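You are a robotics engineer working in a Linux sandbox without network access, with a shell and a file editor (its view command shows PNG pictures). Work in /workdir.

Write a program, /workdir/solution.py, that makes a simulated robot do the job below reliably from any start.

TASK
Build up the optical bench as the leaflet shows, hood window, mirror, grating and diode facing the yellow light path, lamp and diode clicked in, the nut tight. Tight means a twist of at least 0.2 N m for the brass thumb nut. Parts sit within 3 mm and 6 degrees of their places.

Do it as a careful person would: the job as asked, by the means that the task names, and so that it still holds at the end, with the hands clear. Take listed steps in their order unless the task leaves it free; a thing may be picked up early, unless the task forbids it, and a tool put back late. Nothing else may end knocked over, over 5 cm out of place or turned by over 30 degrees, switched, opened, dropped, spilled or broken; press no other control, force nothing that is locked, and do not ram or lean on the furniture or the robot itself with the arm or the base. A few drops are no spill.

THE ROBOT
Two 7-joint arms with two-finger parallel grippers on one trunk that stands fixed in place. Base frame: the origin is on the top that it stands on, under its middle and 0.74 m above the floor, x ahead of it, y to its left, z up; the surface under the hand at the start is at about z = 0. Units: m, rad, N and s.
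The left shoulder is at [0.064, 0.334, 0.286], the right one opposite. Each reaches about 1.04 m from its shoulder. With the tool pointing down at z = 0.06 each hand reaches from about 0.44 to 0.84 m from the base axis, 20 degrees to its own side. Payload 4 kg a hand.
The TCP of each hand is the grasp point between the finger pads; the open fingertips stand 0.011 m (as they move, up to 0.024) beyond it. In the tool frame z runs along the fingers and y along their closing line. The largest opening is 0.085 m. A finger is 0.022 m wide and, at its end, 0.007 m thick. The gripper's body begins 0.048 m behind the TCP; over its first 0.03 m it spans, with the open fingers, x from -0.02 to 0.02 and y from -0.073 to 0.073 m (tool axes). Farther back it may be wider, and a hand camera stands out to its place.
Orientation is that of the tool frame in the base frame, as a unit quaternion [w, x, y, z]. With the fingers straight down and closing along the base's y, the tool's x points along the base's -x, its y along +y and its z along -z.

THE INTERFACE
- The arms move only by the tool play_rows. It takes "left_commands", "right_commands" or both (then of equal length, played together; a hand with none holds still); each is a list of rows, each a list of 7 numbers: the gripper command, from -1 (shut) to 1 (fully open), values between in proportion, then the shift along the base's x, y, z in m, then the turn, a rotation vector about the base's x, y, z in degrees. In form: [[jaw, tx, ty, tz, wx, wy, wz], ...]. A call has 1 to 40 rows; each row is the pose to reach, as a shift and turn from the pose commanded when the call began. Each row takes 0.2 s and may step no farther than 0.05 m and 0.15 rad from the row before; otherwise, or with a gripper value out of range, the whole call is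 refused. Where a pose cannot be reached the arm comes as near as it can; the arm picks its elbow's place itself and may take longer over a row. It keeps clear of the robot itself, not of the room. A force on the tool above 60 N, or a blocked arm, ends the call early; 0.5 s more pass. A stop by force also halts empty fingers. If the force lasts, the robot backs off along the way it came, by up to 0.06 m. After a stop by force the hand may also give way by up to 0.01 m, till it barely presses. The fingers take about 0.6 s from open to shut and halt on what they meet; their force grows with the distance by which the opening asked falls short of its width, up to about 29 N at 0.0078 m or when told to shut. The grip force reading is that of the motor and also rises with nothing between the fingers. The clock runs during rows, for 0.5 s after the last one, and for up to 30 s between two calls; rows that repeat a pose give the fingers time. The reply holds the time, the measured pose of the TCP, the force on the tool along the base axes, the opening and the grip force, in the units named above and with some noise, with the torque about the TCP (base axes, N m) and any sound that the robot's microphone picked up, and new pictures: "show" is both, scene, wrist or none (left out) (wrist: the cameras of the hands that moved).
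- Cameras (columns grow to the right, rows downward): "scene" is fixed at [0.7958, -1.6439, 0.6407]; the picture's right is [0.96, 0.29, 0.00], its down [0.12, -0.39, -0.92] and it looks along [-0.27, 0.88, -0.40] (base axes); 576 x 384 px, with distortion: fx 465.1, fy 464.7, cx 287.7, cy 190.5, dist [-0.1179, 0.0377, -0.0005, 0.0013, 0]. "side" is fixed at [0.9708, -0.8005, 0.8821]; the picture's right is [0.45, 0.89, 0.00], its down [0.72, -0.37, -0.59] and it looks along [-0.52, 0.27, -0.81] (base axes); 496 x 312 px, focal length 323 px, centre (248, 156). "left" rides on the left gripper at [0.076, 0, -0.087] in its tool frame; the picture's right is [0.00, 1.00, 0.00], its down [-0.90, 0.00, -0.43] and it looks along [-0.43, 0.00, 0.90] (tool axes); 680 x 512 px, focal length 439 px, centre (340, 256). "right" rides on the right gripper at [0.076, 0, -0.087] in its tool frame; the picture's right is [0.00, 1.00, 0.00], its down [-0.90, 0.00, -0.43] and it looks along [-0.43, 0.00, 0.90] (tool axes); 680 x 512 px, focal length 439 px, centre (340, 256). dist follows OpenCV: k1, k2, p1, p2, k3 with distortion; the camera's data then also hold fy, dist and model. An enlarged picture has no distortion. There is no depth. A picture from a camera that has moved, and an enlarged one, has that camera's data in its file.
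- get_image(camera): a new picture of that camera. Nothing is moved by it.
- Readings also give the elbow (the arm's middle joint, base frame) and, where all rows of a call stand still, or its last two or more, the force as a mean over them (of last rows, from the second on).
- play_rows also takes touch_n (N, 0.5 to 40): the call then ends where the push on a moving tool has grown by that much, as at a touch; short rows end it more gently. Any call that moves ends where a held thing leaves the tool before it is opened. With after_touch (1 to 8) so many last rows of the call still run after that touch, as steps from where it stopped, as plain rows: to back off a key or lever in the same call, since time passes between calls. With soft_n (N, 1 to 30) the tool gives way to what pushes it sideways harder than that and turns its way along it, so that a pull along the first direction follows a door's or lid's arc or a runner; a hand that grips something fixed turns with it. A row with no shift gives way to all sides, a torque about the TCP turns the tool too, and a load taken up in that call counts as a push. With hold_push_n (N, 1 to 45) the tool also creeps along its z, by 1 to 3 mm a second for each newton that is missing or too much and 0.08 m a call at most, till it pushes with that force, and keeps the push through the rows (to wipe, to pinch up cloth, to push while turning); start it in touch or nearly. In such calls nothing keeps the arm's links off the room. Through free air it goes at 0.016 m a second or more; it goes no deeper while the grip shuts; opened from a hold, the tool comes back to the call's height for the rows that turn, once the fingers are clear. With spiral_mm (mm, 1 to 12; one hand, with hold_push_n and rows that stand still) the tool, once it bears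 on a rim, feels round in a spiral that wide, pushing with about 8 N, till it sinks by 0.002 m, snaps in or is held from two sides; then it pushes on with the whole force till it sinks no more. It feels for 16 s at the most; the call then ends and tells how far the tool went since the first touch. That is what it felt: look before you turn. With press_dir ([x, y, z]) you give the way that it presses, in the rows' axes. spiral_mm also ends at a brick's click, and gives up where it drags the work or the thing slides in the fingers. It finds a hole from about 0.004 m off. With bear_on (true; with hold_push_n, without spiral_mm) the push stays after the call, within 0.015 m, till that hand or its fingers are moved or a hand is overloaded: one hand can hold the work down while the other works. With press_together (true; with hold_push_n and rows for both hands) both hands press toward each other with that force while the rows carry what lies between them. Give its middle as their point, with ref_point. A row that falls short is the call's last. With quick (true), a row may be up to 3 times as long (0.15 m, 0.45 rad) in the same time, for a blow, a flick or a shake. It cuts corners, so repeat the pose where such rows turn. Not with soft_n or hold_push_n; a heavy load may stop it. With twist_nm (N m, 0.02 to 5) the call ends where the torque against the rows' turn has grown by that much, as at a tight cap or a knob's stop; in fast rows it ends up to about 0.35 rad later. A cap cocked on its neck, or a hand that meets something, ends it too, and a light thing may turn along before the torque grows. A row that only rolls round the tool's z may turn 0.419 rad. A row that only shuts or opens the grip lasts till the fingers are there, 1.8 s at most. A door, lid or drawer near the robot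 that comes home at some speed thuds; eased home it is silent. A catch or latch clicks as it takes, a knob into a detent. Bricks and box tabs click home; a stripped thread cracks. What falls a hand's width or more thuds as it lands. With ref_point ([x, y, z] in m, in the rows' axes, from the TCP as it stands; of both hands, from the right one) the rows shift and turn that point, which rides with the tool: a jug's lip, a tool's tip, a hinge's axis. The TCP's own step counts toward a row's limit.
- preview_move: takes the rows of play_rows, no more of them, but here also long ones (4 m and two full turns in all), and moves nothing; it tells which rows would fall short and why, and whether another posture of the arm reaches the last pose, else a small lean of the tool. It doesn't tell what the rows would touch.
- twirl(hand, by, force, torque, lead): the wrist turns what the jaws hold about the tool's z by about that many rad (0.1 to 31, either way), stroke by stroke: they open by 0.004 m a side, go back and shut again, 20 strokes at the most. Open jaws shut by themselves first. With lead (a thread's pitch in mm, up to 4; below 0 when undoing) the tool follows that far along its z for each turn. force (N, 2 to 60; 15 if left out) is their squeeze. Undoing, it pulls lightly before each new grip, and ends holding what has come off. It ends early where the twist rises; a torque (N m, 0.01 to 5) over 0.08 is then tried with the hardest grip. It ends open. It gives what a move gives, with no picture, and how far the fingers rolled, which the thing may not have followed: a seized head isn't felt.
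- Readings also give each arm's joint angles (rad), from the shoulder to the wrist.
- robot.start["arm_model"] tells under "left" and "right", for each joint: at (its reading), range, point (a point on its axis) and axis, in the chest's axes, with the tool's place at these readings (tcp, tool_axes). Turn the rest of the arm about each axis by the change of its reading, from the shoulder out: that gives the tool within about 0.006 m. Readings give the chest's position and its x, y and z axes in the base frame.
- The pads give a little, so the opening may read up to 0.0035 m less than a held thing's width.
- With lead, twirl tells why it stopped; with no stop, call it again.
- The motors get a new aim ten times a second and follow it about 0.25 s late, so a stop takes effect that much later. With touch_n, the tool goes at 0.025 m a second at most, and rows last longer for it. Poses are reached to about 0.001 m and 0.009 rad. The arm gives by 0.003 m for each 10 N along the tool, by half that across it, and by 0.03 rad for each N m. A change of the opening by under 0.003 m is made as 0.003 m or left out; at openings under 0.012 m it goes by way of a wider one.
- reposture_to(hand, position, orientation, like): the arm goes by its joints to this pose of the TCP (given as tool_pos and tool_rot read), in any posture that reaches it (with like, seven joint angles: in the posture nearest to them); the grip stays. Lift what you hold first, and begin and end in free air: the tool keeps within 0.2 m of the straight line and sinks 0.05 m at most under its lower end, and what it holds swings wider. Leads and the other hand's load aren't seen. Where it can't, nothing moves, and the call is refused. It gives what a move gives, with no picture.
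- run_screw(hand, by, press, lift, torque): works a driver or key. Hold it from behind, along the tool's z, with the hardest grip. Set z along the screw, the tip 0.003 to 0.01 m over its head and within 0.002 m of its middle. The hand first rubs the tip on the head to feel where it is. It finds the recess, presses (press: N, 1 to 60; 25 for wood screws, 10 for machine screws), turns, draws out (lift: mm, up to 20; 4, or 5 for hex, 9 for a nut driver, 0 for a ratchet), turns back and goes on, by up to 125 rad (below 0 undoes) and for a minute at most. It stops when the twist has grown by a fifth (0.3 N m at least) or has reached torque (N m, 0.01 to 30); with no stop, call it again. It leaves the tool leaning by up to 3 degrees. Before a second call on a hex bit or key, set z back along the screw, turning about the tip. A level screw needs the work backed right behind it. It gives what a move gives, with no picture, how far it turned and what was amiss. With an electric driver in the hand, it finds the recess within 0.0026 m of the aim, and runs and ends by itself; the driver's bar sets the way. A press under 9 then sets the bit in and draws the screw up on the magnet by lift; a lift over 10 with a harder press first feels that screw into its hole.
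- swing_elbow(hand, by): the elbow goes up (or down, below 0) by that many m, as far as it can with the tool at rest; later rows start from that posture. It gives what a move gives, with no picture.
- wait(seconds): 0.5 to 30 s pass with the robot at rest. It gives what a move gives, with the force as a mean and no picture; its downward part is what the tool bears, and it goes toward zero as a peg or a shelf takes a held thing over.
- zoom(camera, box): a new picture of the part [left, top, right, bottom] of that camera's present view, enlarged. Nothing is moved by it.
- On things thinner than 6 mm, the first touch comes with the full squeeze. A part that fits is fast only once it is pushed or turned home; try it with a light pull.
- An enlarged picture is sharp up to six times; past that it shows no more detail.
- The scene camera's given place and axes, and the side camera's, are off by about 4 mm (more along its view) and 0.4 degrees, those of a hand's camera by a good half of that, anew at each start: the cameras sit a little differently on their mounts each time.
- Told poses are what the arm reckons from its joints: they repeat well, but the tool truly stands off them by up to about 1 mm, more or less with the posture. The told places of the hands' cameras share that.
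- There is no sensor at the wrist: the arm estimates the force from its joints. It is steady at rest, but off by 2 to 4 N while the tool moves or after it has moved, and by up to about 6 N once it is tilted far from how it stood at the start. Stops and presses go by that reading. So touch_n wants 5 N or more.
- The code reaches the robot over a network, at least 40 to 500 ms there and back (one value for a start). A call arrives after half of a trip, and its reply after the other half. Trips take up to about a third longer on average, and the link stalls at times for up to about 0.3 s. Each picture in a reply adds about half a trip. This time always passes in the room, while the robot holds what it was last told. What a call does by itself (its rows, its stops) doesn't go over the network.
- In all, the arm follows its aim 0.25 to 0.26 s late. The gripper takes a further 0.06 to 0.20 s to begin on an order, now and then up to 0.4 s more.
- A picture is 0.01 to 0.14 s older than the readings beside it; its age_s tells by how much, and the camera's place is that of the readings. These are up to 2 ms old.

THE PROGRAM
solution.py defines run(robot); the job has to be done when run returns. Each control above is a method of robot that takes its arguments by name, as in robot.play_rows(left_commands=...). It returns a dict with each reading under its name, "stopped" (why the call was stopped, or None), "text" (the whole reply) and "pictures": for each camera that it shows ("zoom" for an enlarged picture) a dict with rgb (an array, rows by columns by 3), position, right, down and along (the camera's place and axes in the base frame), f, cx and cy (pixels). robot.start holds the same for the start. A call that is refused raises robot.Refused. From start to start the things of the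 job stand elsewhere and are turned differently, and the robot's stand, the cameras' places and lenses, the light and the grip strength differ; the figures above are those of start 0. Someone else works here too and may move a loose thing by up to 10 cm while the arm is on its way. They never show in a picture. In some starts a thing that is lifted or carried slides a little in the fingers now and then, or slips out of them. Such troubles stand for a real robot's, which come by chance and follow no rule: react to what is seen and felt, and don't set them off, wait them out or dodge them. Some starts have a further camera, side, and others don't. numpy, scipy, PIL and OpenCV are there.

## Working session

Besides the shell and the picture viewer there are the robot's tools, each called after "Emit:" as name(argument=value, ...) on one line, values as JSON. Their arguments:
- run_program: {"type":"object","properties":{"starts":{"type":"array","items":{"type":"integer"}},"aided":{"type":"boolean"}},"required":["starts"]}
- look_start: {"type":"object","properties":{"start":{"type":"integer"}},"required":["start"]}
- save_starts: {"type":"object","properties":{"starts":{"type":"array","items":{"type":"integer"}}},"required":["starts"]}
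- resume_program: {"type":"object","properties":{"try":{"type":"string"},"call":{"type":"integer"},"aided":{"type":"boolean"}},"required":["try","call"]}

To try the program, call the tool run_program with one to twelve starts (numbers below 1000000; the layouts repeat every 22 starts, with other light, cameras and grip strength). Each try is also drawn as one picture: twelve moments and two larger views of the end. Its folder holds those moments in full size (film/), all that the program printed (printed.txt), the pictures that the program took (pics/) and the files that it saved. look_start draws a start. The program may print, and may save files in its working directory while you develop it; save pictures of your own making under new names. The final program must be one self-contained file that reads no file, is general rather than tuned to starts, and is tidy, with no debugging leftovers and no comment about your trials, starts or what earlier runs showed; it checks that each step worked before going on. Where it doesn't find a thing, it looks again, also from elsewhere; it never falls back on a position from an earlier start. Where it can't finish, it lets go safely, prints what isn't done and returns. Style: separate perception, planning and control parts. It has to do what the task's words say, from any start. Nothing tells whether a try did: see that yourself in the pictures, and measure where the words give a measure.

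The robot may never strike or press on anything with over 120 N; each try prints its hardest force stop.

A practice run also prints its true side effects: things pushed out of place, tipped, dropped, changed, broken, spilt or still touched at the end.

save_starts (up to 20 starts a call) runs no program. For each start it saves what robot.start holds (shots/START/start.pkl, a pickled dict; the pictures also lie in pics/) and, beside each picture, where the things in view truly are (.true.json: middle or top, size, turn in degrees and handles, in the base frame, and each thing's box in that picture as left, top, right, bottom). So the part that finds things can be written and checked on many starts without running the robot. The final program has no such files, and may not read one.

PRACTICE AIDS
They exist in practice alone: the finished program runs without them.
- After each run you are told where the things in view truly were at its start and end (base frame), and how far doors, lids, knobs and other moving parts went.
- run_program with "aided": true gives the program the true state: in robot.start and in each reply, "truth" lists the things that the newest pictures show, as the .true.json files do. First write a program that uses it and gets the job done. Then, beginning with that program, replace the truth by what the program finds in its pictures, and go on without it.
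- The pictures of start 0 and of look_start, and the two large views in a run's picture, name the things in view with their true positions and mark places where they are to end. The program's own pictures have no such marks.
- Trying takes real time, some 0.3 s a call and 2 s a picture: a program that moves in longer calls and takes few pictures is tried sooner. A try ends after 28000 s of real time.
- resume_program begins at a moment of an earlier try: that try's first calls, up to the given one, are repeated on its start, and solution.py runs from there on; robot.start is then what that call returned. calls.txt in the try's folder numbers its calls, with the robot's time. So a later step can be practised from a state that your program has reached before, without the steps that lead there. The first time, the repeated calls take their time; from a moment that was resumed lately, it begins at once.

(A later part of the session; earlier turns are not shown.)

```bash
cd /workdir && ls -la . dev dev/src && wc -l dev/src/*.py && cat dev/src/00_head.py dev/src/10_shape.py
```

```text
.:
total 72
drwxr-xr-x  7 agent agent  4096 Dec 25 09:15 .
drwxr-xr-x 22 root  root   4096 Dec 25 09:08 ..
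drwxr-xr-x  3 agent agent  4096 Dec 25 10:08 dev
drwxr-xr-x  2 agent agent  4096 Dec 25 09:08 pics
drwxr-xr-x 30 agent agent  4096 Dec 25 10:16 runs
drwxr-xr-x 24 agent agent  4096 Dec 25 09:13 shots
-rw-r--r--  1 agent agent 44056 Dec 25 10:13 solution.py
drwxr-xr-x  3 agent agent  4096 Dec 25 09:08 start0

dev:
total 104
drwxr-xr-x 3 agent agent 4096 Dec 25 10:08 .
drwxr-xr-x 7 agent agent 4096 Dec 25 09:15 ..
-rw-r--r-- 1 agent agent  205 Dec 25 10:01 build.py
-rw-r--r-- 1 agent agent 6857 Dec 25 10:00 dims.py
-rw-r--r-- 1 agent agent  620 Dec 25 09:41 fitbench.py
-rw-r--r-- 1 agent agent 4326 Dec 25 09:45 fitdims.py
-rw-r--r-- 1 agent agent 1547 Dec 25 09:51 fitparts.py
-rw-r--r-- 1 agent agent 6495 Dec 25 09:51 init.pkl
-rw-r--r-- 1 agent agent 1351 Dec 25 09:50 initparts.py
-rw-r--r-- 1 agent agent  740 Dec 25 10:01 lib.py
-rw-r--r-- 1 agent agent  736 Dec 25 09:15 mont.py
-rw-r--r-- 1 agent agent 1213 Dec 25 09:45 mounts.pkl
-rw-r--r-- 1 agent agent 6162 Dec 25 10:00 old_view.py
-rw-r--r-- 1 agent agent 1121 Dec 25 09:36 ortho.py
drwxr-xr-x 2 agent agent 4096 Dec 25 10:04 src
-rw-r--r-- 1 agent agent  790 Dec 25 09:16 x1.py
-rw-r--r-- 1 agent agent 1065 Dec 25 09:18 x2.py
-rw-r--r-- 1 agent agent 1968 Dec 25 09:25 x3.py
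-rw-r--r-- 1 agent agent 1017 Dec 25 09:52 x4.py
-rw-r--r-- 1 agent agent 3728 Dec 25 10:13 x5.py
-rw-r--r-- 1 agent agent 2496 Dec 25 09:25 xkin.py
-rw-r--r-- 1 agent agent 2911 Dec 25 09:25 xlib.py

dev/src:
total 56
drwxr-xr-x 2 agent agent  4096 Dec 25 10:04 .
drwxr-xr-x 3 agent agent  4096 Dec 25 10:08 ..
-rw-r--r-- 1 agent agent  3524 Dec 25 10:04 00_head.py
-rw-r--r-- 1 agent agent 10258 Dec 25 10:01 10_shape.py
-rw-r--r-- 1 agent agent  7146 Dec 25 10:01 20_things.py
-rw-r--r-- 1 agent agent 10962 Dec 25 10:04 30_view.py
-rw-r--r-- 1 agent agent  5071 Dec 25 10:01 40_limb.py
-rw-r--r-- 1 agent agent  3365 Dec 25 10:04 50_arm.py
  118 dev/src/00_head.py
  194 dev/src/10_shape.py
  164 dev/src/20_things.py
  200 dev/src/30_view.py
   84 dev/src/40_limb.py
   69 dev/src/50_arm.py
  829 total
"""Builds up the optical bench as its leaflet shows.

The file has five parts: geometry helpers, the shapes of the things, perception
(pictures to poses and an obstacle map), planning (postures, views, grasps and
regrasps) and control (arm motions and the steps of the job).  Lengths are in
metres, except in the shape tables, which are in millimetres.  A pose is a 4 x 4
matrix; most functions also take stacks of them.
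"""
import functools
import itertools

import cv2
import numpy as np
from scipy import ndimage, sparse
from scipy.spatial import cKDTree
from scipy.spatial.transform import Rotation

MM = 1e-3
X, Y, Z = np.eye(3)


# ======================================================================================
# Geometry
# ======================================================================================

def unit(v):
    v = np.asarray(v, float)
    return v / np.maximum(np.linalg.norm(v, axis=-1, keepdims=True), 1e-12)


def dot(a, b):
    return np.einsum("...i,...i->...", a, b)


def cross(a, b):
    return np.stack([a[..., 1] * b[..., 2] - a[..., 2] * b[..., 1],
                     a[..., 2] * b[..., 0] - a[..., 0] * b[..., 2],
                     a[..., 0] * b[..., 1] - a[..., 1] * b[..., 0]], -1)


def about(axis, angle):
    """Rotation matrices about the coordinate axis 0, 1 or 2."""
    c, s = np.cos(angle), np.sin(angle)
    i, j = (axis + 1) % 3, (axis + 2) % 3
    R = np.zeros(np.shape(angle) + (3, 3))
    R[..., axis, axis] = 1
    R[..., i, i], R[..., j, j], R[..., i, j], R[..., j, i] = c, c, -s, s
    return R


def spin(vector):
    """Rotation matrices of rotation vectors."""
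    vector = np.asarray(vector, float)
    return Rotation.from_rotvec(vector.reshape(-1, 3)).as_matrix().reshape(vector.shape + (3,))


def spin_of(R):
    """Rotation vectors of rotation matrices."""
    return Rotation.from_matrix(R.reshape(-1, 3, 3)).as_rotvec().reshape(R.shape[:-1])


def pose(R=np.eye(3), t=(0, 0, 0)):
    R, t = np.asarray(R, float), np.asarray(t, float)
    T = np.zeros(np.broadcast_shapes(R.shape[:-2], t.shape[:-1]) + (4, 4))
    T[..., :3, :3], T[..., :3, 3], T[..., 3, 3] = R, t, 1
    return T


def rot(T):
    return T[..., :3, :3]


def pos(T):
    return T[..., :3, 3]


def transposed(R):
    return np.swapaxes(R, -1, -2)


def inverse(T):
    back = transposed(rot(T))
    return pose(back, -(back @ pos(T)[..., None])[..., 0])


def carry(T, points):
    """The points (n x 3) of a frame as they lie when that frame is at the poses T."""
    return points @ transposed(rot(T)) + pos(T)[..., None, :]


def shifted(T, shift):
    return pose(rot(T), pos(T) + shift)


def turned(T, vector, centre):
    """The poses T turned by rotation vectors about a point."""
    R = spin(vector)
    return pose(R @ rot(T), (R @ (pos(T) - centre)[..., None])[..., 0] + centre)


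def angle_between(A, B):
    """The angle of the turn that takes the rotations A to the rotations B."""
    return np.arccos(np.clip((np.einsum("...ij,...ij->...", A, B) - 1) / 2, -1, 1))


def blend(A, B, share):
    """Poses on the straight way from A to B."""
    share = np.asarray(share, float)[..., None]
    return pose(spin(share * spin_of(rot(B) @ rot(A).T)) @ rot(A), pos(A) + share * (pos(B) - pos(A)))


def heading(angle):
    return np.stack([np.cos(angle), np.sin(angle), np.zeros(np.shape(angle))], -1)


def grid(*axes):
    """All combinations of the given values, one in each row."""
    return np.stack(np.meshgrid(*axes, indexing="ij"), -1).reshape(-1, len(axes))


# ======================================================================================
# Shapes
# ======================================================================================

COLOURS = ("table", "floor", "tan", "dark", "metal", "red", "blue", "green", "brass", "copper", "any")


def frame(x=0, y=0, z=0, axis=Z, yaw=0):
    """A frame for the shape tables: origin in mm, the way that its z points, yaw in degrees."""
    axis = np.asarray(axis, float)
    tip = cross(Z, axis)
    R = spin(unit(tip) * np.arccos(axis[2])) if tip.any() else np.diag([1, axis[2], axis[2]])
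    return pose(about(2, np.radians(yaw)) @ R, np.array([x, y, z]) * MM)


class Solid:
    """A box or a cylinder along z, given by its middle frame and its half sizes."""

    def __init__(self, T, half, is_round, opaque=True):
        self.T, self.half, self.is_round, self.opaque = T, np.asarray(half, float), is_round, opaque

    def distance(self, points):
        """Signed distance of points from the surface."""
        local = np.abs((points - pos(self.T)) @ rot(self.T))
        if self.is_round:
            gap = np.stack([np.hypot(local[..., 0], local[..., 1]), local[..., 2]], -1) - self.half[1:]
        else:
            gap = local - self.half
        return np.linalg.norm(np.maximum(gap, 0), axis=-1) + np.minimum(gap.max(-1), 0)

    def blocks(self, points, ways, shrink):
        """Whether the rays from the points pass through the solid, made smaller by shrink."""
        o, d = (points - pos(self.T)) @ rot(self.T), ways @ rot(self.T)
        half = np.maximum(self.half - shrink, 0.3 * self.half)
        near, far = 0.0, np.inf
        for k in (2,) if self.is_round else (0, 1, 2):
            rate = 1 / np.where(np.abs(d[..., k]) < 1e-9, 1e-9, d[..., k])
            middle, reach = -o[..., k] * rate, half[k] * np.abs(rate)
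            near, far = np.maximum(near, middle - reach), np.minimum(far, middle + reach)
        if self.is_round:
            a = d[..., 0] ** 2 + d[..., 1] ** 2 + 1e-12
            middle = -(o[..., 0] * d[..., 0] + o[..., 1] * d[..., 1]) / a
            square = middle ** 2 - (o[..., 0] ** 2 + o[..., 1] ** 2 - half[0] ** 2) / a
            reach = np.where(square > 0, np.sqrt(np.abs(square)), -1)
            near, far = np.maximum(near, middle - reach), np.minimum(far, middle + reach)
        return near < far


class Field:
    """Distances from a body, tabled on a grid."""

    def __init__(self, values, origin, cell):
        self.values, self.origin, self.cell = values.astype(np.float32), origin, cell

    def at(self, points):
        place = (points - self.origin) / self.cell
        within = np.clip(place, 0, np.array(self.values.shape) - 1)
        near = ndimage.map_coordinates(self.values, within.reshape(-1, 3).T, order=1).reshape(points.shape[:-1])
        beyond = np.sqrt(dot(place - within, place - within)) * self.cell
        return np.where(beyond > 0, np.hypot(near, beyond), near)


class Shape:
    """A rigid thing, as solids, coloured surface samples and samples of the edges that pictures show.

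    An edge sample has a middle, a tangent, the normals of its two faces and the radius by which it
    is rounded.  The outline of a cylinder is an edge with no faces.
    """

    def __init__(self, edge_step=4.0, skin_step=2.5):
        self.edge_step, self.skin_step = edge_step, skin_step
        self.solids, self._edges, self._skin, self._paint = [], [], [], []

    def _add_edges(self, T, middle, tangent, first, second, radius, length, weight):
        n = len(middle)
        ways = [np.broadcast_to(v, (n, 3)) @ rot(T).T for v in (tangent, first, second)]
        self._edges.append(np.column_stack(
            [carry(T, middle * MM), *ways, np.tile([radius * MM, length * MM, weight], (n, 1))]))

    def _add_skin(self, T, points, normals, area, colour):
        n = len(points)
        self._skin.append(np.column_stack(
            [carry(T, points * MM), np.broadcast_to(normals, (n, 3)) @ rot(T).T,
             np.broadcast_to(area, n) * MM * MM, np.full(n, COLOURS.index(colour))]))

    @staticmethod
    def _spread(length, step, least=1):
        n = max(least, int(length / step + 0.61))
        return (np.arange(n) + 0.5) / n

    def line(self, a, b, first=Z, second=Z, radius=0.0, at=frame(), weight=1.0):
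        a, b = np.asarray(a, float), np.asarray(b, float)
        length = np.linalg.norm(b - a)
        share = self._spread(length, self.edge_step)
        self._add_edges(at, a + share[:, None] * (b - a), unit(b - a), first, second, radius,
                        length / len(share), weight)

    def circle(self, r, h=0.0, first=(0, 1), second=(0, 1), at=frame(), weight=1.0):
        """A round edge; the normals of its faces are given as (outward, upward)."""
        out = heading(2 * np.pi * self._spread(2 * np.pi * r, self.edge_step, 10))
        self._add_edges(at, r * out + h * Z, cross(Z, out), first[0] * out + first[1] * Z,
                        second[0] * out + second[1] * Z, 0.0, 2 * np.pi * r / len(out), weight)

    def box(self, x, y, z, colour, radius=0.0, at=frame(), weight=1.0):
        """A box; the radius of its edges may be given for each of their three directions."""
        low, high = np.array([x, y, z], float).T
        half, axes = (high - low) / 2, np.eye(3)
        T = at @ frame(*(low + high) / 2)
        self.solids.append(Solid(T, half * MM, False))
        for k, radius in enumerate(np.broadcast_to(radius, 3)):
            i, j = (k + 1) % 3, (k + 2) % 3
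            for si, sj in itertools.product((-1, 1), repeat=2):
                corner = si * (half[i] - radius) * axes[i] + sj * (half[j] - radius) * axes[j]
                reach = (half[k] - radius) * axes[k]
                if weight:
                    self.line(corner - reach, corner + reach, si * axes[i], sj * axes[j], radius, T, weight)
            uv = grid(*[2 * self._spread(2 * half[m], self.skin_step) - 1 for m in (i, j)])
            face = uv[:, :1] * half[i] * axes[i] + uv[:, 1:] * half[j] * axes[j]
            for side in (-1, 1):
                self._add_skin(T, face + side * half[k] * axes[k], side * axes[k],
                               4 * half[i] * half[j] / len(uv), colour)

    def lathe(self, profile, colour, at=frame(), weight=1.0, opaque=True):
        """A turned body; the profile (radius, height) runs out along its bottom, up, and in along its top."""
        profile = np.array(profile, float)
        runs = np.diff(profile, axis=0)
        normals = unit(runs[:, ::-1] * [1, -1])
        for k, (r, h) in enumerate(profile):
            if r > 0 and weight:
                self.circle(r, h, normals[max(k - 1, 0)], normals[min(k, len(runs) - 1)], at, weight)
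        for (r, h), run, normal in zip(profile, runs, normals):
            length = np.linalg.norm(run)
            shares = self._spread(length, self.skin_step)
            for share in shares:
                ring = r + share * run[0]
                out = heading(2 * np.pi * self._spread(2 * np.pi * ring, self.skin_step, 4))
                self._add_skin(at, ring * out + (h + share * run[1]) * Z, normal[0] * out + normal[1] * Z,
                               2 * np.pi * ring * length / len(shares) / len(out), colour)
            if run[1] > 0:
                width = r + min(run[0], 0) if abs(run[0]) < 2 else r + run[0] / 2
                self.solids.append(Solid(at @ frame(z=h + run[1] / 2), np.array([width, width, run[1] / 2]) * MM,
                                         True, opaque))
            if run[1] > 0 and run[0] == 0 and weight:
                self.line(h * Z, (h + run[1]) * Z, 0 * Z, 0 * Z, r, at, weight)
                self.line((h + run[1]) * Z, h * Z, 0 * Z, 0 * Z, r, at, weight)

    def disc(self, r, colour, at, weight=1.0):
        """A round spot on a face."""
        self.circle(r, at=at, weight=weight)
        self._paint.append((Solid(at, np.array([r, r, 0.7]) * MM, True), colour))

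    def patch(self, u, v, colour, at, weight=1.0):
        """A rectangular spot on a face, u by v in size."""
        corners = np.array([[-u, -v, 0], [u, -v, 0], [u, v, 0], [-u, v, 0]]) / 2
        for k in range(4 if weight else 0):
            self.line(corners[k - 1], corners[k], at=at, weight=weight)
        self._paint.append((Solid(at, np.array([u / 2, v / 2, 0.7]) * MM, False), colour))

    def done(self):
        """Drops the samples that lie inside and gathers the rest in arrays."""
        edges, skin = np.vstack(self._edges or [np.zeros((0, 15))]), np.vstack(self._skin)
        skin = skin[self.distance(skin[:, :3] + 0.3 * MM * skin[:, 3:6]) > 0]
        for spot, colour in self._paint:
            skin[spot.distance(skin[:, :3]) < 0, 7] = COLOURS.index(colour)
        self.points, self.normals, self.areas, self.colours = skin[:, :3], skin[:, 3:6], skin[:, 6], skin[:, 7].astype(int)
        self.edge, self.tangent, self.first, self.second = (edges[:, k:k + 3] for k in (0, 3, 6, 9))
        self.radius, self.length, self.weight = edges[:, 12:].T
        self.outward = unit(self.first + self.second)
        self.is_outline = ~self.outward.any(1)
        self.corners = np.vstack([carry(s.T, s.half * (
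            np.vstack([heading(np.arange(24) * np.pi / 12) + side * Z for side in (-1, 1)]) if s.is_round
            else grid((-1, 1), (-1, 1), (-1, 1)))) for s in self.solids])
        self.middle = (self.corners.min(0) + self.corners.max(0)) / 2
        self.reach = np.linalg.norm(self.corners - self.middle, axis=1).max()
        return self

    def distance(self, points):
        return functools.reduce(np.minimum, (s.distance(points) for s in self.solids))

    def hides(self, points, ways, shrink=0.45 * MM):
        hidden = np.zeros(points.shape[:-1], bool)
        for solid in self.solids:
            if solid.opaque:
                hidden |= solid.blocks(points, ways, shrink)
        return hidden

    def field(self):
        low, high = self.corners.min(0) - 16 * MM, self.corners.max(0) + 18 * MM
        axes = [np.arange(a, b, 2 * MM) for a, b in zip(low, high)]
        values = self.distance(grid(*axes).astype(np.float32))
        return Field(values.reshape([len(a) for a in axes]), low, 2 * MM)
```

```bash
cd /workdir && cat dev/src/20_things.py dev/src/30_view.py
```

```text
# ======================================================================================
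# The things: bench, caddies, parts and hand
# ======================================================================================

PLATE, RIM = 15, 23
LIGHT_PATH = ((-82, 32), (78, 32), (78, -30), (-66, -30))
POCKETS = {"lens": (-28, 32, 0, 14, 30), "slit": (18, 32, 0, 6, 32), "mirror": (78, 32, -135, 12, 34),
           "grating": (78, -30, 135, 16, 34), "diode": (-66, -30, 0, 10, 30), "cell": (6, -38, 0, 30, 44)}
SOCKET, STUD = (-82, 32), (6, -50)


def add_pocket(shape, place, floor, rim, colour, mouth=1.9, wall=4.1):
    """Four walls round a foot; the place gives its x, y, yaw and two sizes."""
    x, y, yaw, u, v = place
    for at, u, v in ((frame(x, y, yaw=yaw + turn), *size) for turn, size in
                     ((0, (u, v)), (90, (v, u)), (180, (u, v)), (270, (v, u)))):
        shape.box((u / 2 + mouth - 1, u / 2 + wall), (-v / 2 - wall, v / 2 + wall), (floor, rim), colour, at=at, weight=0)
        for out in (mouth, wall):
            shape.line((u / 2 + out, -v / 2 - out, rim), (u / 2 + out, v / 2 + out, rim), at=at)


def bench_shape():
    shape = Shape(4, 6)
    shape.box((-115, 115), (-68, 68), (3, PLATE), "dark", 3, weight=0.4)
    for place in POCKETS.values():
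        add_pocket(shape, place, PLATE, RIM, "dark")
    shape.lathe([(15, PLATE), (15, 23.5), (13.6, 25), (5.2, 25)], "metal", frame(*SOCKET))
    shape.lathe([(2.85, PLATE), (2.85, 61.2), (2.1, 62), (0, 62)], "metal", frame(*STUD))
    for side in (-0.95, 0.95):
        for a, b in ((-66, -42), (-14, 8), (28, 45)):
            shape.line((a, 32 + side, PLATE + 0.1), (b, 32 + side, PLATE + 0.1))
        for a, b in ((-54, -36), (-24, -16), (-8, 20), (28, 62)):
            shape.line((a, -30 + side, PLATE + 0.1), (b, -30 + side, PLATE + 0.1))
    return shape.done()


def lens_shape():
    shape = Shape(2)
    shape.box((-7, 7), (-15, 15), (0, 40), "red", 1.1)
    for side in (-1, 1):
        shape.disc(11.2, "dark", frame(side * 7.5, 0, 24, side * X))
        shape.disc(8.5, "any", frame(side * 7.6, 0, 24, side * X))
    return shape.done()


def slit_shape():
    shape = Shape(2)
    shape.box((-3, 3), (-16, 16), (0, 40), "brass", 1.0)
    for side in (-1, 1):
        shape.patch(20, 14, "dark", frame(side * 3.2, 0, 24, side * X))
    return shape.done()


def mirror_shape():
    shape = Shape(2)
    shape.box((-6, 6), (-17, 17), (0, 40), "blue", 1.2)
    shape.lathe([(12.8, 0), (12.8, 2.9), (0, 2.9)], "metal", frame(6, 0, 24, X))
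    return shape.done()


def grating_shape():
    shape = Shape(2)
    shape.box((-8, 8), (-17, 17), (0, 40), "green", 1.1)
    shape.box((8, 10.9), (-13, 13), (11, 37), "any")
    return shape.done()


def diode_shape():
    shape = Shape(2)
    shape.box((-5, 5), (-15, 15), (0, 10), "dark", 1.0)
    shape.box((-1.1, 1), (-15, 15), (10, 44), "green")
    shape.lathe([(7, 1), (7, 8.9), (0, 8.9)], "brass", frame(0, 0, 24, X))
    shape.disc(4.5, "dark", frame(8.9, 0, 24, X))
    return shape.done()


def cell_shape():
    shape = Shape(2)
    shape.box((-15, 15), (-22, 22), (0, 34), "metal", (0.7, 0.7, 2.5))
    shape.disc(3.6, "dark", frame(0, -12, 34))
    shape.disc(3.6, "dark", frame(0, -12, 0, -Z))
    for side in (-1, 1):
        shape.disc(7, "copper", frame(side * 15.6, 8, 24, side * X))
        shape.disc(1.8, "dark", frame(side * 15.6, 8, 24, side * X))
        shape.lathe([(3.9, 0), (3.9, 9), (0, 9)], "copper", frame(side * 7, 22, 24, Y))
    return shape.done()


def hood_shape():
    shape = Shape(3, 3)
    shape.lathe([(17.3, 0), (20, 0), (20, 38)], "metal")
    for z in range(38, 63, 6):
        shape.lathe([(20, z), (22.7, z), (22.7, z + 2.7), (20, z + 2.7)], "metal", weight=0.4)
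    shape.lathe([(20, 38), (20, 66)], "metal", weight=0)
    shape.circle(19.8, 66)
    shape.disc(15.6, "any", frame(z=66))
    shape.disc(15.4, "any", frame(z=0, axis=-Z), weight=0.5)
    shape.lathe([(8, 18.5), (8, 28.3), (7.3, 29), (0, 29)], "dark", frame(0, 0, 24, X), weight=2)
    shape.disc(5, "any", frame(29, 0, 24, X))
    return shape.done()


def lamp_shape():
    shape = Shape(2)
    shape.lathe([(0, 0), (3.9, 0), (5, 1.1), (5, 9.4), (13, 9.4), (13, 22), (12, 23), (11, 23)], "metal")
    shape.lathe([(4.9, 23), (4.9, 44.7), (0, 44.7)], "metal")
    shape.lathe([(11, 23), (11, 50.5), (8, 56), (0, 56)], "any", weight=0.5, opaque=False)
    return shape.done()


def nut_shape():
    shape = Shape(1.5, 1.8)
    shape.lathe([(4.2, 0), (7.6, 0), (7.6, 5.3), (12.6, 5.3), (12.6, 14.4), (12.1, 15), (3.5, 15)], "brass")
    shape.disc(3.2, "any", frame(z=15), weight=0)
    shape.disc(3.2, "any", frame(axis=-Z), weight=0)
    return shape.done()


class Hand:
    """The gripper with its camera and the wrist at one opening, in the tool frame."""

    PAD_HALF, PAD_LENGTH = 11 * MM, 37.5 * MM
    WIDEST = 85.2 * MM

    def __init__(self, opening):
        face, swing = opening / 2 / MM, np.arcsin((opening / 2 / MM - 5.5) / 57.5)
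        tip = 57.5 * np.cos(swing) - 33
        knuckle = np.array([face + 7.2, tip - 45])
        heel = knuckle + (18.4, -7)
        crank = np.array([30.6, -84]) + 31.8 * heading(0.57 - swing)[:2]
        pad = [(x, face + 3.5, z, 3.5) for x in (-7.5, 0, 7.5) for z in tip - np.linspace(3.5, 34, 6)]
        pad += [(x, face + y, tip - 0.8, 0.8) for x in (-10.2, 10.2) for y in (0.8, 6.2)]
        links = [(x, face + 8, z, 5) for x in (-3.5, 3.5) for z in tip - np.array([12, 20, 28, 36])]
        links += [(x, *p, 8.5) for x in (-6, 6) for p in (knuckle + (3, 0), *np.linspace(heel, crank, 5))]
        links += [(x, *p, 8) for x in (-12.5, 12.5) for p in np.linspace(knuckle, (12.7, -77.6), 5)[:3]]
        finger = np.array(pad + links)
        body = [(0, y, z, 20) for y in (-22, 0, 22) for z in (-67, -85)] + [(0, 0, -115, 41), (0, 0, -142, 41)]
        body += [(-42, 0, z, 22) for z in (-92, -108)] + [(82, 0, -97, 22), (55, 0, -115, 12)]
        body += [(62, y, -152, 22) for y in (-30, 0, 30)] + [(0, 0, z, 40) for z in (-180, -220, -260)]
        balls = np.vstack([finger, finger * (1, -1, 1, 1), body]) * MM
        self.tip, self.centres, self.radii = tip * MM, balls[:, :3], balls[:, 3]
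        self.is_finger = np.arange(len(balls)) < 2 * len(finger)
        self.shape = Shape(skin_step=1000)
        for side in (frame(), frame(yaw=180)):
            self.shape.box((-11.8, 11.8), (face - 0.3, face + 8), (tip - 38, tip + 0.8), "dark", at=side, weight=0)
            self.shape.box((-9, 9), (face + 7, face + 14), (tip - 45, tip - 3), "dark", at=side, weight=0)
            for a, b, half in ((knuckle, heel, 15), (heel, crank, 15), (knuckle, np.array([12.7, -77.6]), 21)):
                at = side @ frame(0, *a, unit([0, *(b - a)]))
                self.shape.box((-half, half), (-8, 8), (-8, np.linalg.norm(b - a) + 8), "dark", at=at, weight=0)
        self.shape.box((-20, 20), (-42, 42), (-100, -46), "dark", weight=0)


@functools.lru_cache(None)
def hand_at(millimetres):
    return Hand(millimetres * MM)


def hand_for(opening):
    return hand_at(round(opening / MM * 2) / 2)


BENCH = bench_shape()


# ======================================================================================
# Perception
# ======================================================================================

class Camera:
    """A hand camera: how it sits on the tool, and what is white to it."""

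    MOUNT = pose(np.array([[0, -0.9027, -0.4303], [1, 0, 0], [0, -0.4303, 0.9027]]) / np.hypot(0.9027, 0.4303) ** np.array([0, 1, 1]),
                 (0.0757, 0, -0.087))

    def __init__(self, picture):
        self.f, self.size = picture["f"], np.array(picture["rgb"].shape[1::-1])
        self.error, self.turn, self.shift, self._offsets = np.eye(4), np.eye(3), np.zeros(3), []
        self.neutral, self.table = np.full(3, 0.48 * np.percentile(picture["rgb"], 70)), None

    @property
    def mount(self):
        return self.MOUNT @ self.error

    def view(self, picture, tool, opening):
        """The view of a picture.  Its told pose is finer than the tool's, but stands off it by a fixed amount."""
        told = pose(spin(spin_of(np.column_stack([picture[k] for k in ("right", "down", "along")]))), picture["position"])
        nominal = tool @ self.MOUNT
        self._offsets.append(np.concatenate([pos(nominal) - pos(told), spin_of(rot(nominal) @ rot(told).T)]))
        mean = np.mean(self._offsets[:40], axis=0)
        self.shift, self.turn = mean[:3], spin(mean[3:])
        return View(self, picture, told, opening)

    def pixels(self, tool, points):
        """Where whole pictures from the tool poses would show the points, and whether they would."""
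        local = carry(inverse(tool @ self.mount), points)
        uv = self.size / 2 + self.f * local[..., :2] / np.maximum(local[..., 2:], 1e-3)
        return uv, ((uv > 8) & (uv < self.size - 8)).all(-1)


class View:
    """A picture, the pose of its camera (x right, y down, z along) and what hides things in it."""

    def __init__(self, camera, picture, told, opening):
        self.camera, self.told, self.opening = camera, told, opening
        self.rgb, self.f = np.ascontiguousarray(picture["rgb"]), picture["f"]
        self.centre = np.array([picture["cx"], picture["cy"]]) - 0.5
        self._edges, self._colours = {}, {}

    @property
    def T(self):
        return pose(self.camera.turn @ rot(self.told), pos(self.told) + self.camera.shift) @ self.camera.error

    @property
    def tool(self):
        return self.T @ inverse(self.camera.mount)

    def project(self, points):
        """Pixel places and depths of points."""
        T = self.T
        local = (points - pos(T)) @ rot(T)
        depth = np.maximum(local[..., 2], 1e-3)
        return self.centre + self.f * local[..., :2] / depth[..., None], depth

    def rays(self, uv):
        flat = (np.asarray(uv, float) - self.centre) / self.f
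        return unit(np.concatenate([flat, np.ones_like(flat[..., :1])], -1)) @ rot(self.T).T

    def past_hand(self):
        """The part of the picture that looks past the fingers."""
        height, width = self.rgb.shape[:2]
        ways = self.rays(grid(np.arange(1.5, height, 4), np.arange(1.5, width, 4))[:, ::-1])
        hidden = hidden_by([(hand_for(self.opening).shape, self.tool)], pos(self.T) + ways, pos(self.T))
        hidden = cv2.dilate(hidden.reshape(len(range(2, height, 4)), -1).astype(np.uint8), np.ones((3, 3)))
        return cv2.resize(hidden, (width, height), interpolation=cv2.INTER_NEAREST) == 0

    def shows(self, points, others=()):
        """Pixel places and depths of points, and whether the picture shows them."""
        uv, depth = self.project(points)
        height, width = self.rgb.shape[:2]
        shown = ((uv > 3) & (uv < (width - 4, height - 4))).all(-1)
        doubtful = shown & ~self.past_hand[np.clip(uv[..., 1], 0, height - 1).astype(int), np.clip(uv[..., 0], 0, width - 1).astype(int)]
        shown[doubtful] = ~hidden_by([(hand_for(self.opening).shape, self.tool)], points[doubtful], pos(self.T))
        shown[shown] = ~hidden_by(others, points[shown], pos(self.T))
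        return uv, depth, shown

    def edge_field(self, level):
        """The colour structure tensor of the picture shrunk by 2 ** level, in units of a clear edge."""
        if level not in self._edges:
            image = self.rgb.astype(np.float32)
            for _ in range(level):
                image = cv2.pyrDown(image)
            image = cv2.GaussianBlur(image, (0, 0), 0.6 if level else 0.8)
            light = cv2.GaussianBlur(image.mean(2), (0, 0), 4) + 60
            gx, gy = (cv2.Scharr(image, cv2.CV_32F, *way) / 32 for way in ((1, 0), (0, 1)))
            field = np.dstack([dot(gx, gx), dot(gx, gy), dot(gy, gy)]) / light[..., None] ** 2
            clear = max(0.03, 4 * np.sqrt(np.percentile(field[::3, ::3, 0] + field[::3, ::3, 2], 35)))
            self._edges[level] = (field / clear ** 2).astype(np.float32)
        return self._edges[level]


def sample(image, uv):
    """An image's values at the places uv, zero outside it."""
    flat = uv.reshape(-1, 2).astype(np.float32)
    padded = np.zeros((len(flat) // 1024 + 1, 1024, 2), np.float32)
    padded.reshape(-1, 2)[:len(flat)] = np.clip(flat, -1e4, 1e4)
    values = cv2.remap(image, padded, None, cv2.INTER_LINEAR)
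    return values.reshape((-1,) + image.shape[2:])[:len(flat)].reshape(uv.shape[:-1] + image.shape[2:])


def hidden_by(others, points, eye):
    """Whether points are hidden from the eye by other things, given as (shape, pose)."""
    hidden = np.zeros(points.shape[:-1], bool)
    for shape, T in others:
        hidden |= shape.hides((points - pos(T)) @ rot(T), unit((eye - points) @ rot(T)))
    return hidden


class Trace:
    """The edges that a shape would show in a view at several poses, and the picture's edges near them."""

    def __init__(self, shape, T, view, slack, others=(), stride=1):
        pick, camera = slice(None, None, stride), view.T
        tangent, outward = shape.tangent[pick], shape.outward[pick]
        way = unit(carry(inverse(T), pos(camera)[None]) - shape.edge[pick])
        first, second = dot(way, shape.first[pick]), dot(way, shape.second[pick])
        owner, index = np.nonzero((np.maximum(first, second) > 0.1) | shape.is_outline[pick])
        way, crease = way[owner, index], np.minimum(first, second)[owner, index] > 0
        side = unit(cross(tangent[index], way))
        side *= np.where(dot(side, outward[index]) < 0, -1, 1)[:, None]
        local = shape.edge[pick][index] + shape.radius[pick][index, None] * np.where(crease[:, None], outward[index], side)
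        points = np.einsum("nij,nj->ni", rot(T)[owner], local) + pos(T)[owner]
        uv, depth, shown = view.shows(points, others)
        shown[shown] = ~shape.hides(local[shown], way[shown])
        owner, index, points, way, crease, uv, depth = (a[shown] for a in (owner, index, points, way, crease, uv, depth))
        plane = cross(points - pos(camera), np.einsum("nij,nj->ni", rot(T)[owner], tangent[index])) @ rot(camera)
        plane /= np.hypot(plane[:, 0], plane[:, 1])[:, None] + 1e-12
        self.owner, self.index, self.points, self.uv = owner, index * stride, points, uv
        self.normal, self.push, self.pixel = plane[:, :2], plane @ rot(camera).T, depth / view.f
        self.length = stride * (shape.length * shape.weight)[self.index] * np.sqrt(
            np.maximum(1 - dot(way, tangent[index]) ** 2, 0))
        self.blunt = crease & (shape.radius[self.index] > 0.3 * MM)
        self._search(view, slack)

    def _search(self, view, slack):
        """Finds each sample's offset to the picture's edges, and how well they bear it out (0 to 1)."""
        pixel = np.median(self.pixel) if len(self.pixel) else 1.0
        level = int(np.clip(np.round(np.log2(slack / pixel / 1.8)), 0, 3))
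        step = self.pixel * 2 ** level
        spread = np.clip(slack / pixel / 2 ** level, 0.7, 5)
        offsets = np.arange(-np.ceil(2.2 * spread) - 1, np.ceil(2.2 * spread) + 2, dtype=np.float32)
        normal = self.normal.astype(np.float32)
        field = sample(view.edge_field(level), (self.uv / 2 ** level).astype(np.float32)[:, None] + offsets[:, None] * normal[:, None])
        nx, ny = normal.T[:, :, None]
        across = nx * nx * field[..., 0] + 2 * nx * ny * field[..., 1] + ny * ny * field[..., 2]
        strength = np.sqrt(np.maximum(across - 3 * (field[..., 0] + field[..., 2] - across), 0))
        before, here, after = strength[:, :-2], strength[:, 1:-1], strength[:, 2:]
        peak = (here >= before) & (here > after)
        place = offsets[1:-1] + peak * (after - before) / np.maximum(4 * here - 2 * before - 2 * after, 1e-6)
        support = peak * np.maximum(here - 0.2, 0) / (here + 0.6) * np.exp(-0.5 * (place / np.float32(spread)) ** 2)
        self.support, vote = support.max(1), support * support * support
        self.offset = step * (vote * place).sum(1) / (vote.sum(1) + 1e-12)
        self.slack = spread * step

    def trust(self):
        """The weights of the offsets in a least squares fit."""
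        return self.length * self.support / (self.support + 0.15) * np.where(self.blunt, 0.3, 1) / self.slack ** 2 / (4 * MM)

    def total(self, values, count):
        """The sums of values over the samples of each of the poses."""
        return sparse.csr_matrix((np.ones(len(self.owner)), (self.owner, np.arange(len(self.owner)))),
                                 (count, len(self.owner))) @ values


def fit(shape, T, views, slacks, others=(), stride=1, freedom=np.eye(6)):
    """Moves poses till the shape's edges lie on those of the views, one step for each slack.

    The columns of freedom are the allowed motions: shifts and turns about the shape's middle.
    """
    for slack in slacks:
        centre = carry(T, shape.middle[None])[:, 0]
        H = np.tile(np.diag([1, 1, 1] + [shape.reach ** 2] * 3) * 0.3 / slack ** 2, (len(T), 1, 1))
        pull = np.zeros((len(T), 6))
        for view in views:
            trace = Trace(shape, T, view, slack, others, stride)
            J = np.hstack([trace.push, cross(trace.points - centre[trace.owner], trace.push)])
            weighted = trace.trust()[:, None] * J
            H += trace.total((weighted[:, :, None] * J[:, None]).reshape(-1, 36), len(T)).reshape(-1, 6, 6)
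            pull += trace.total(weighted * trace.offset[:, None], len(T))
        step = np.linalg.solve(freedom.T @ H @ freedom, (pull @ freedom)[..., None])[..., 0] @ freedom.T
        T = shifted(turned(T, step[:, 3:], centre), step[:, :3])
    return T


def edge_support(shape, T, views, slack, others=(), stride=1):
    """For each pose: the length of edge that the views bear out, and the length that they should show."""
    found, due = np.zeros(len(T)), np.zeros(len(T))
    for view in views:
        trace = Trace(shape, T, view, slack, others, stride)
        found += trace.total(trace.length * trace.support, len(T))
        due += trace.total(trace.length, len(T))
    return found, due
```

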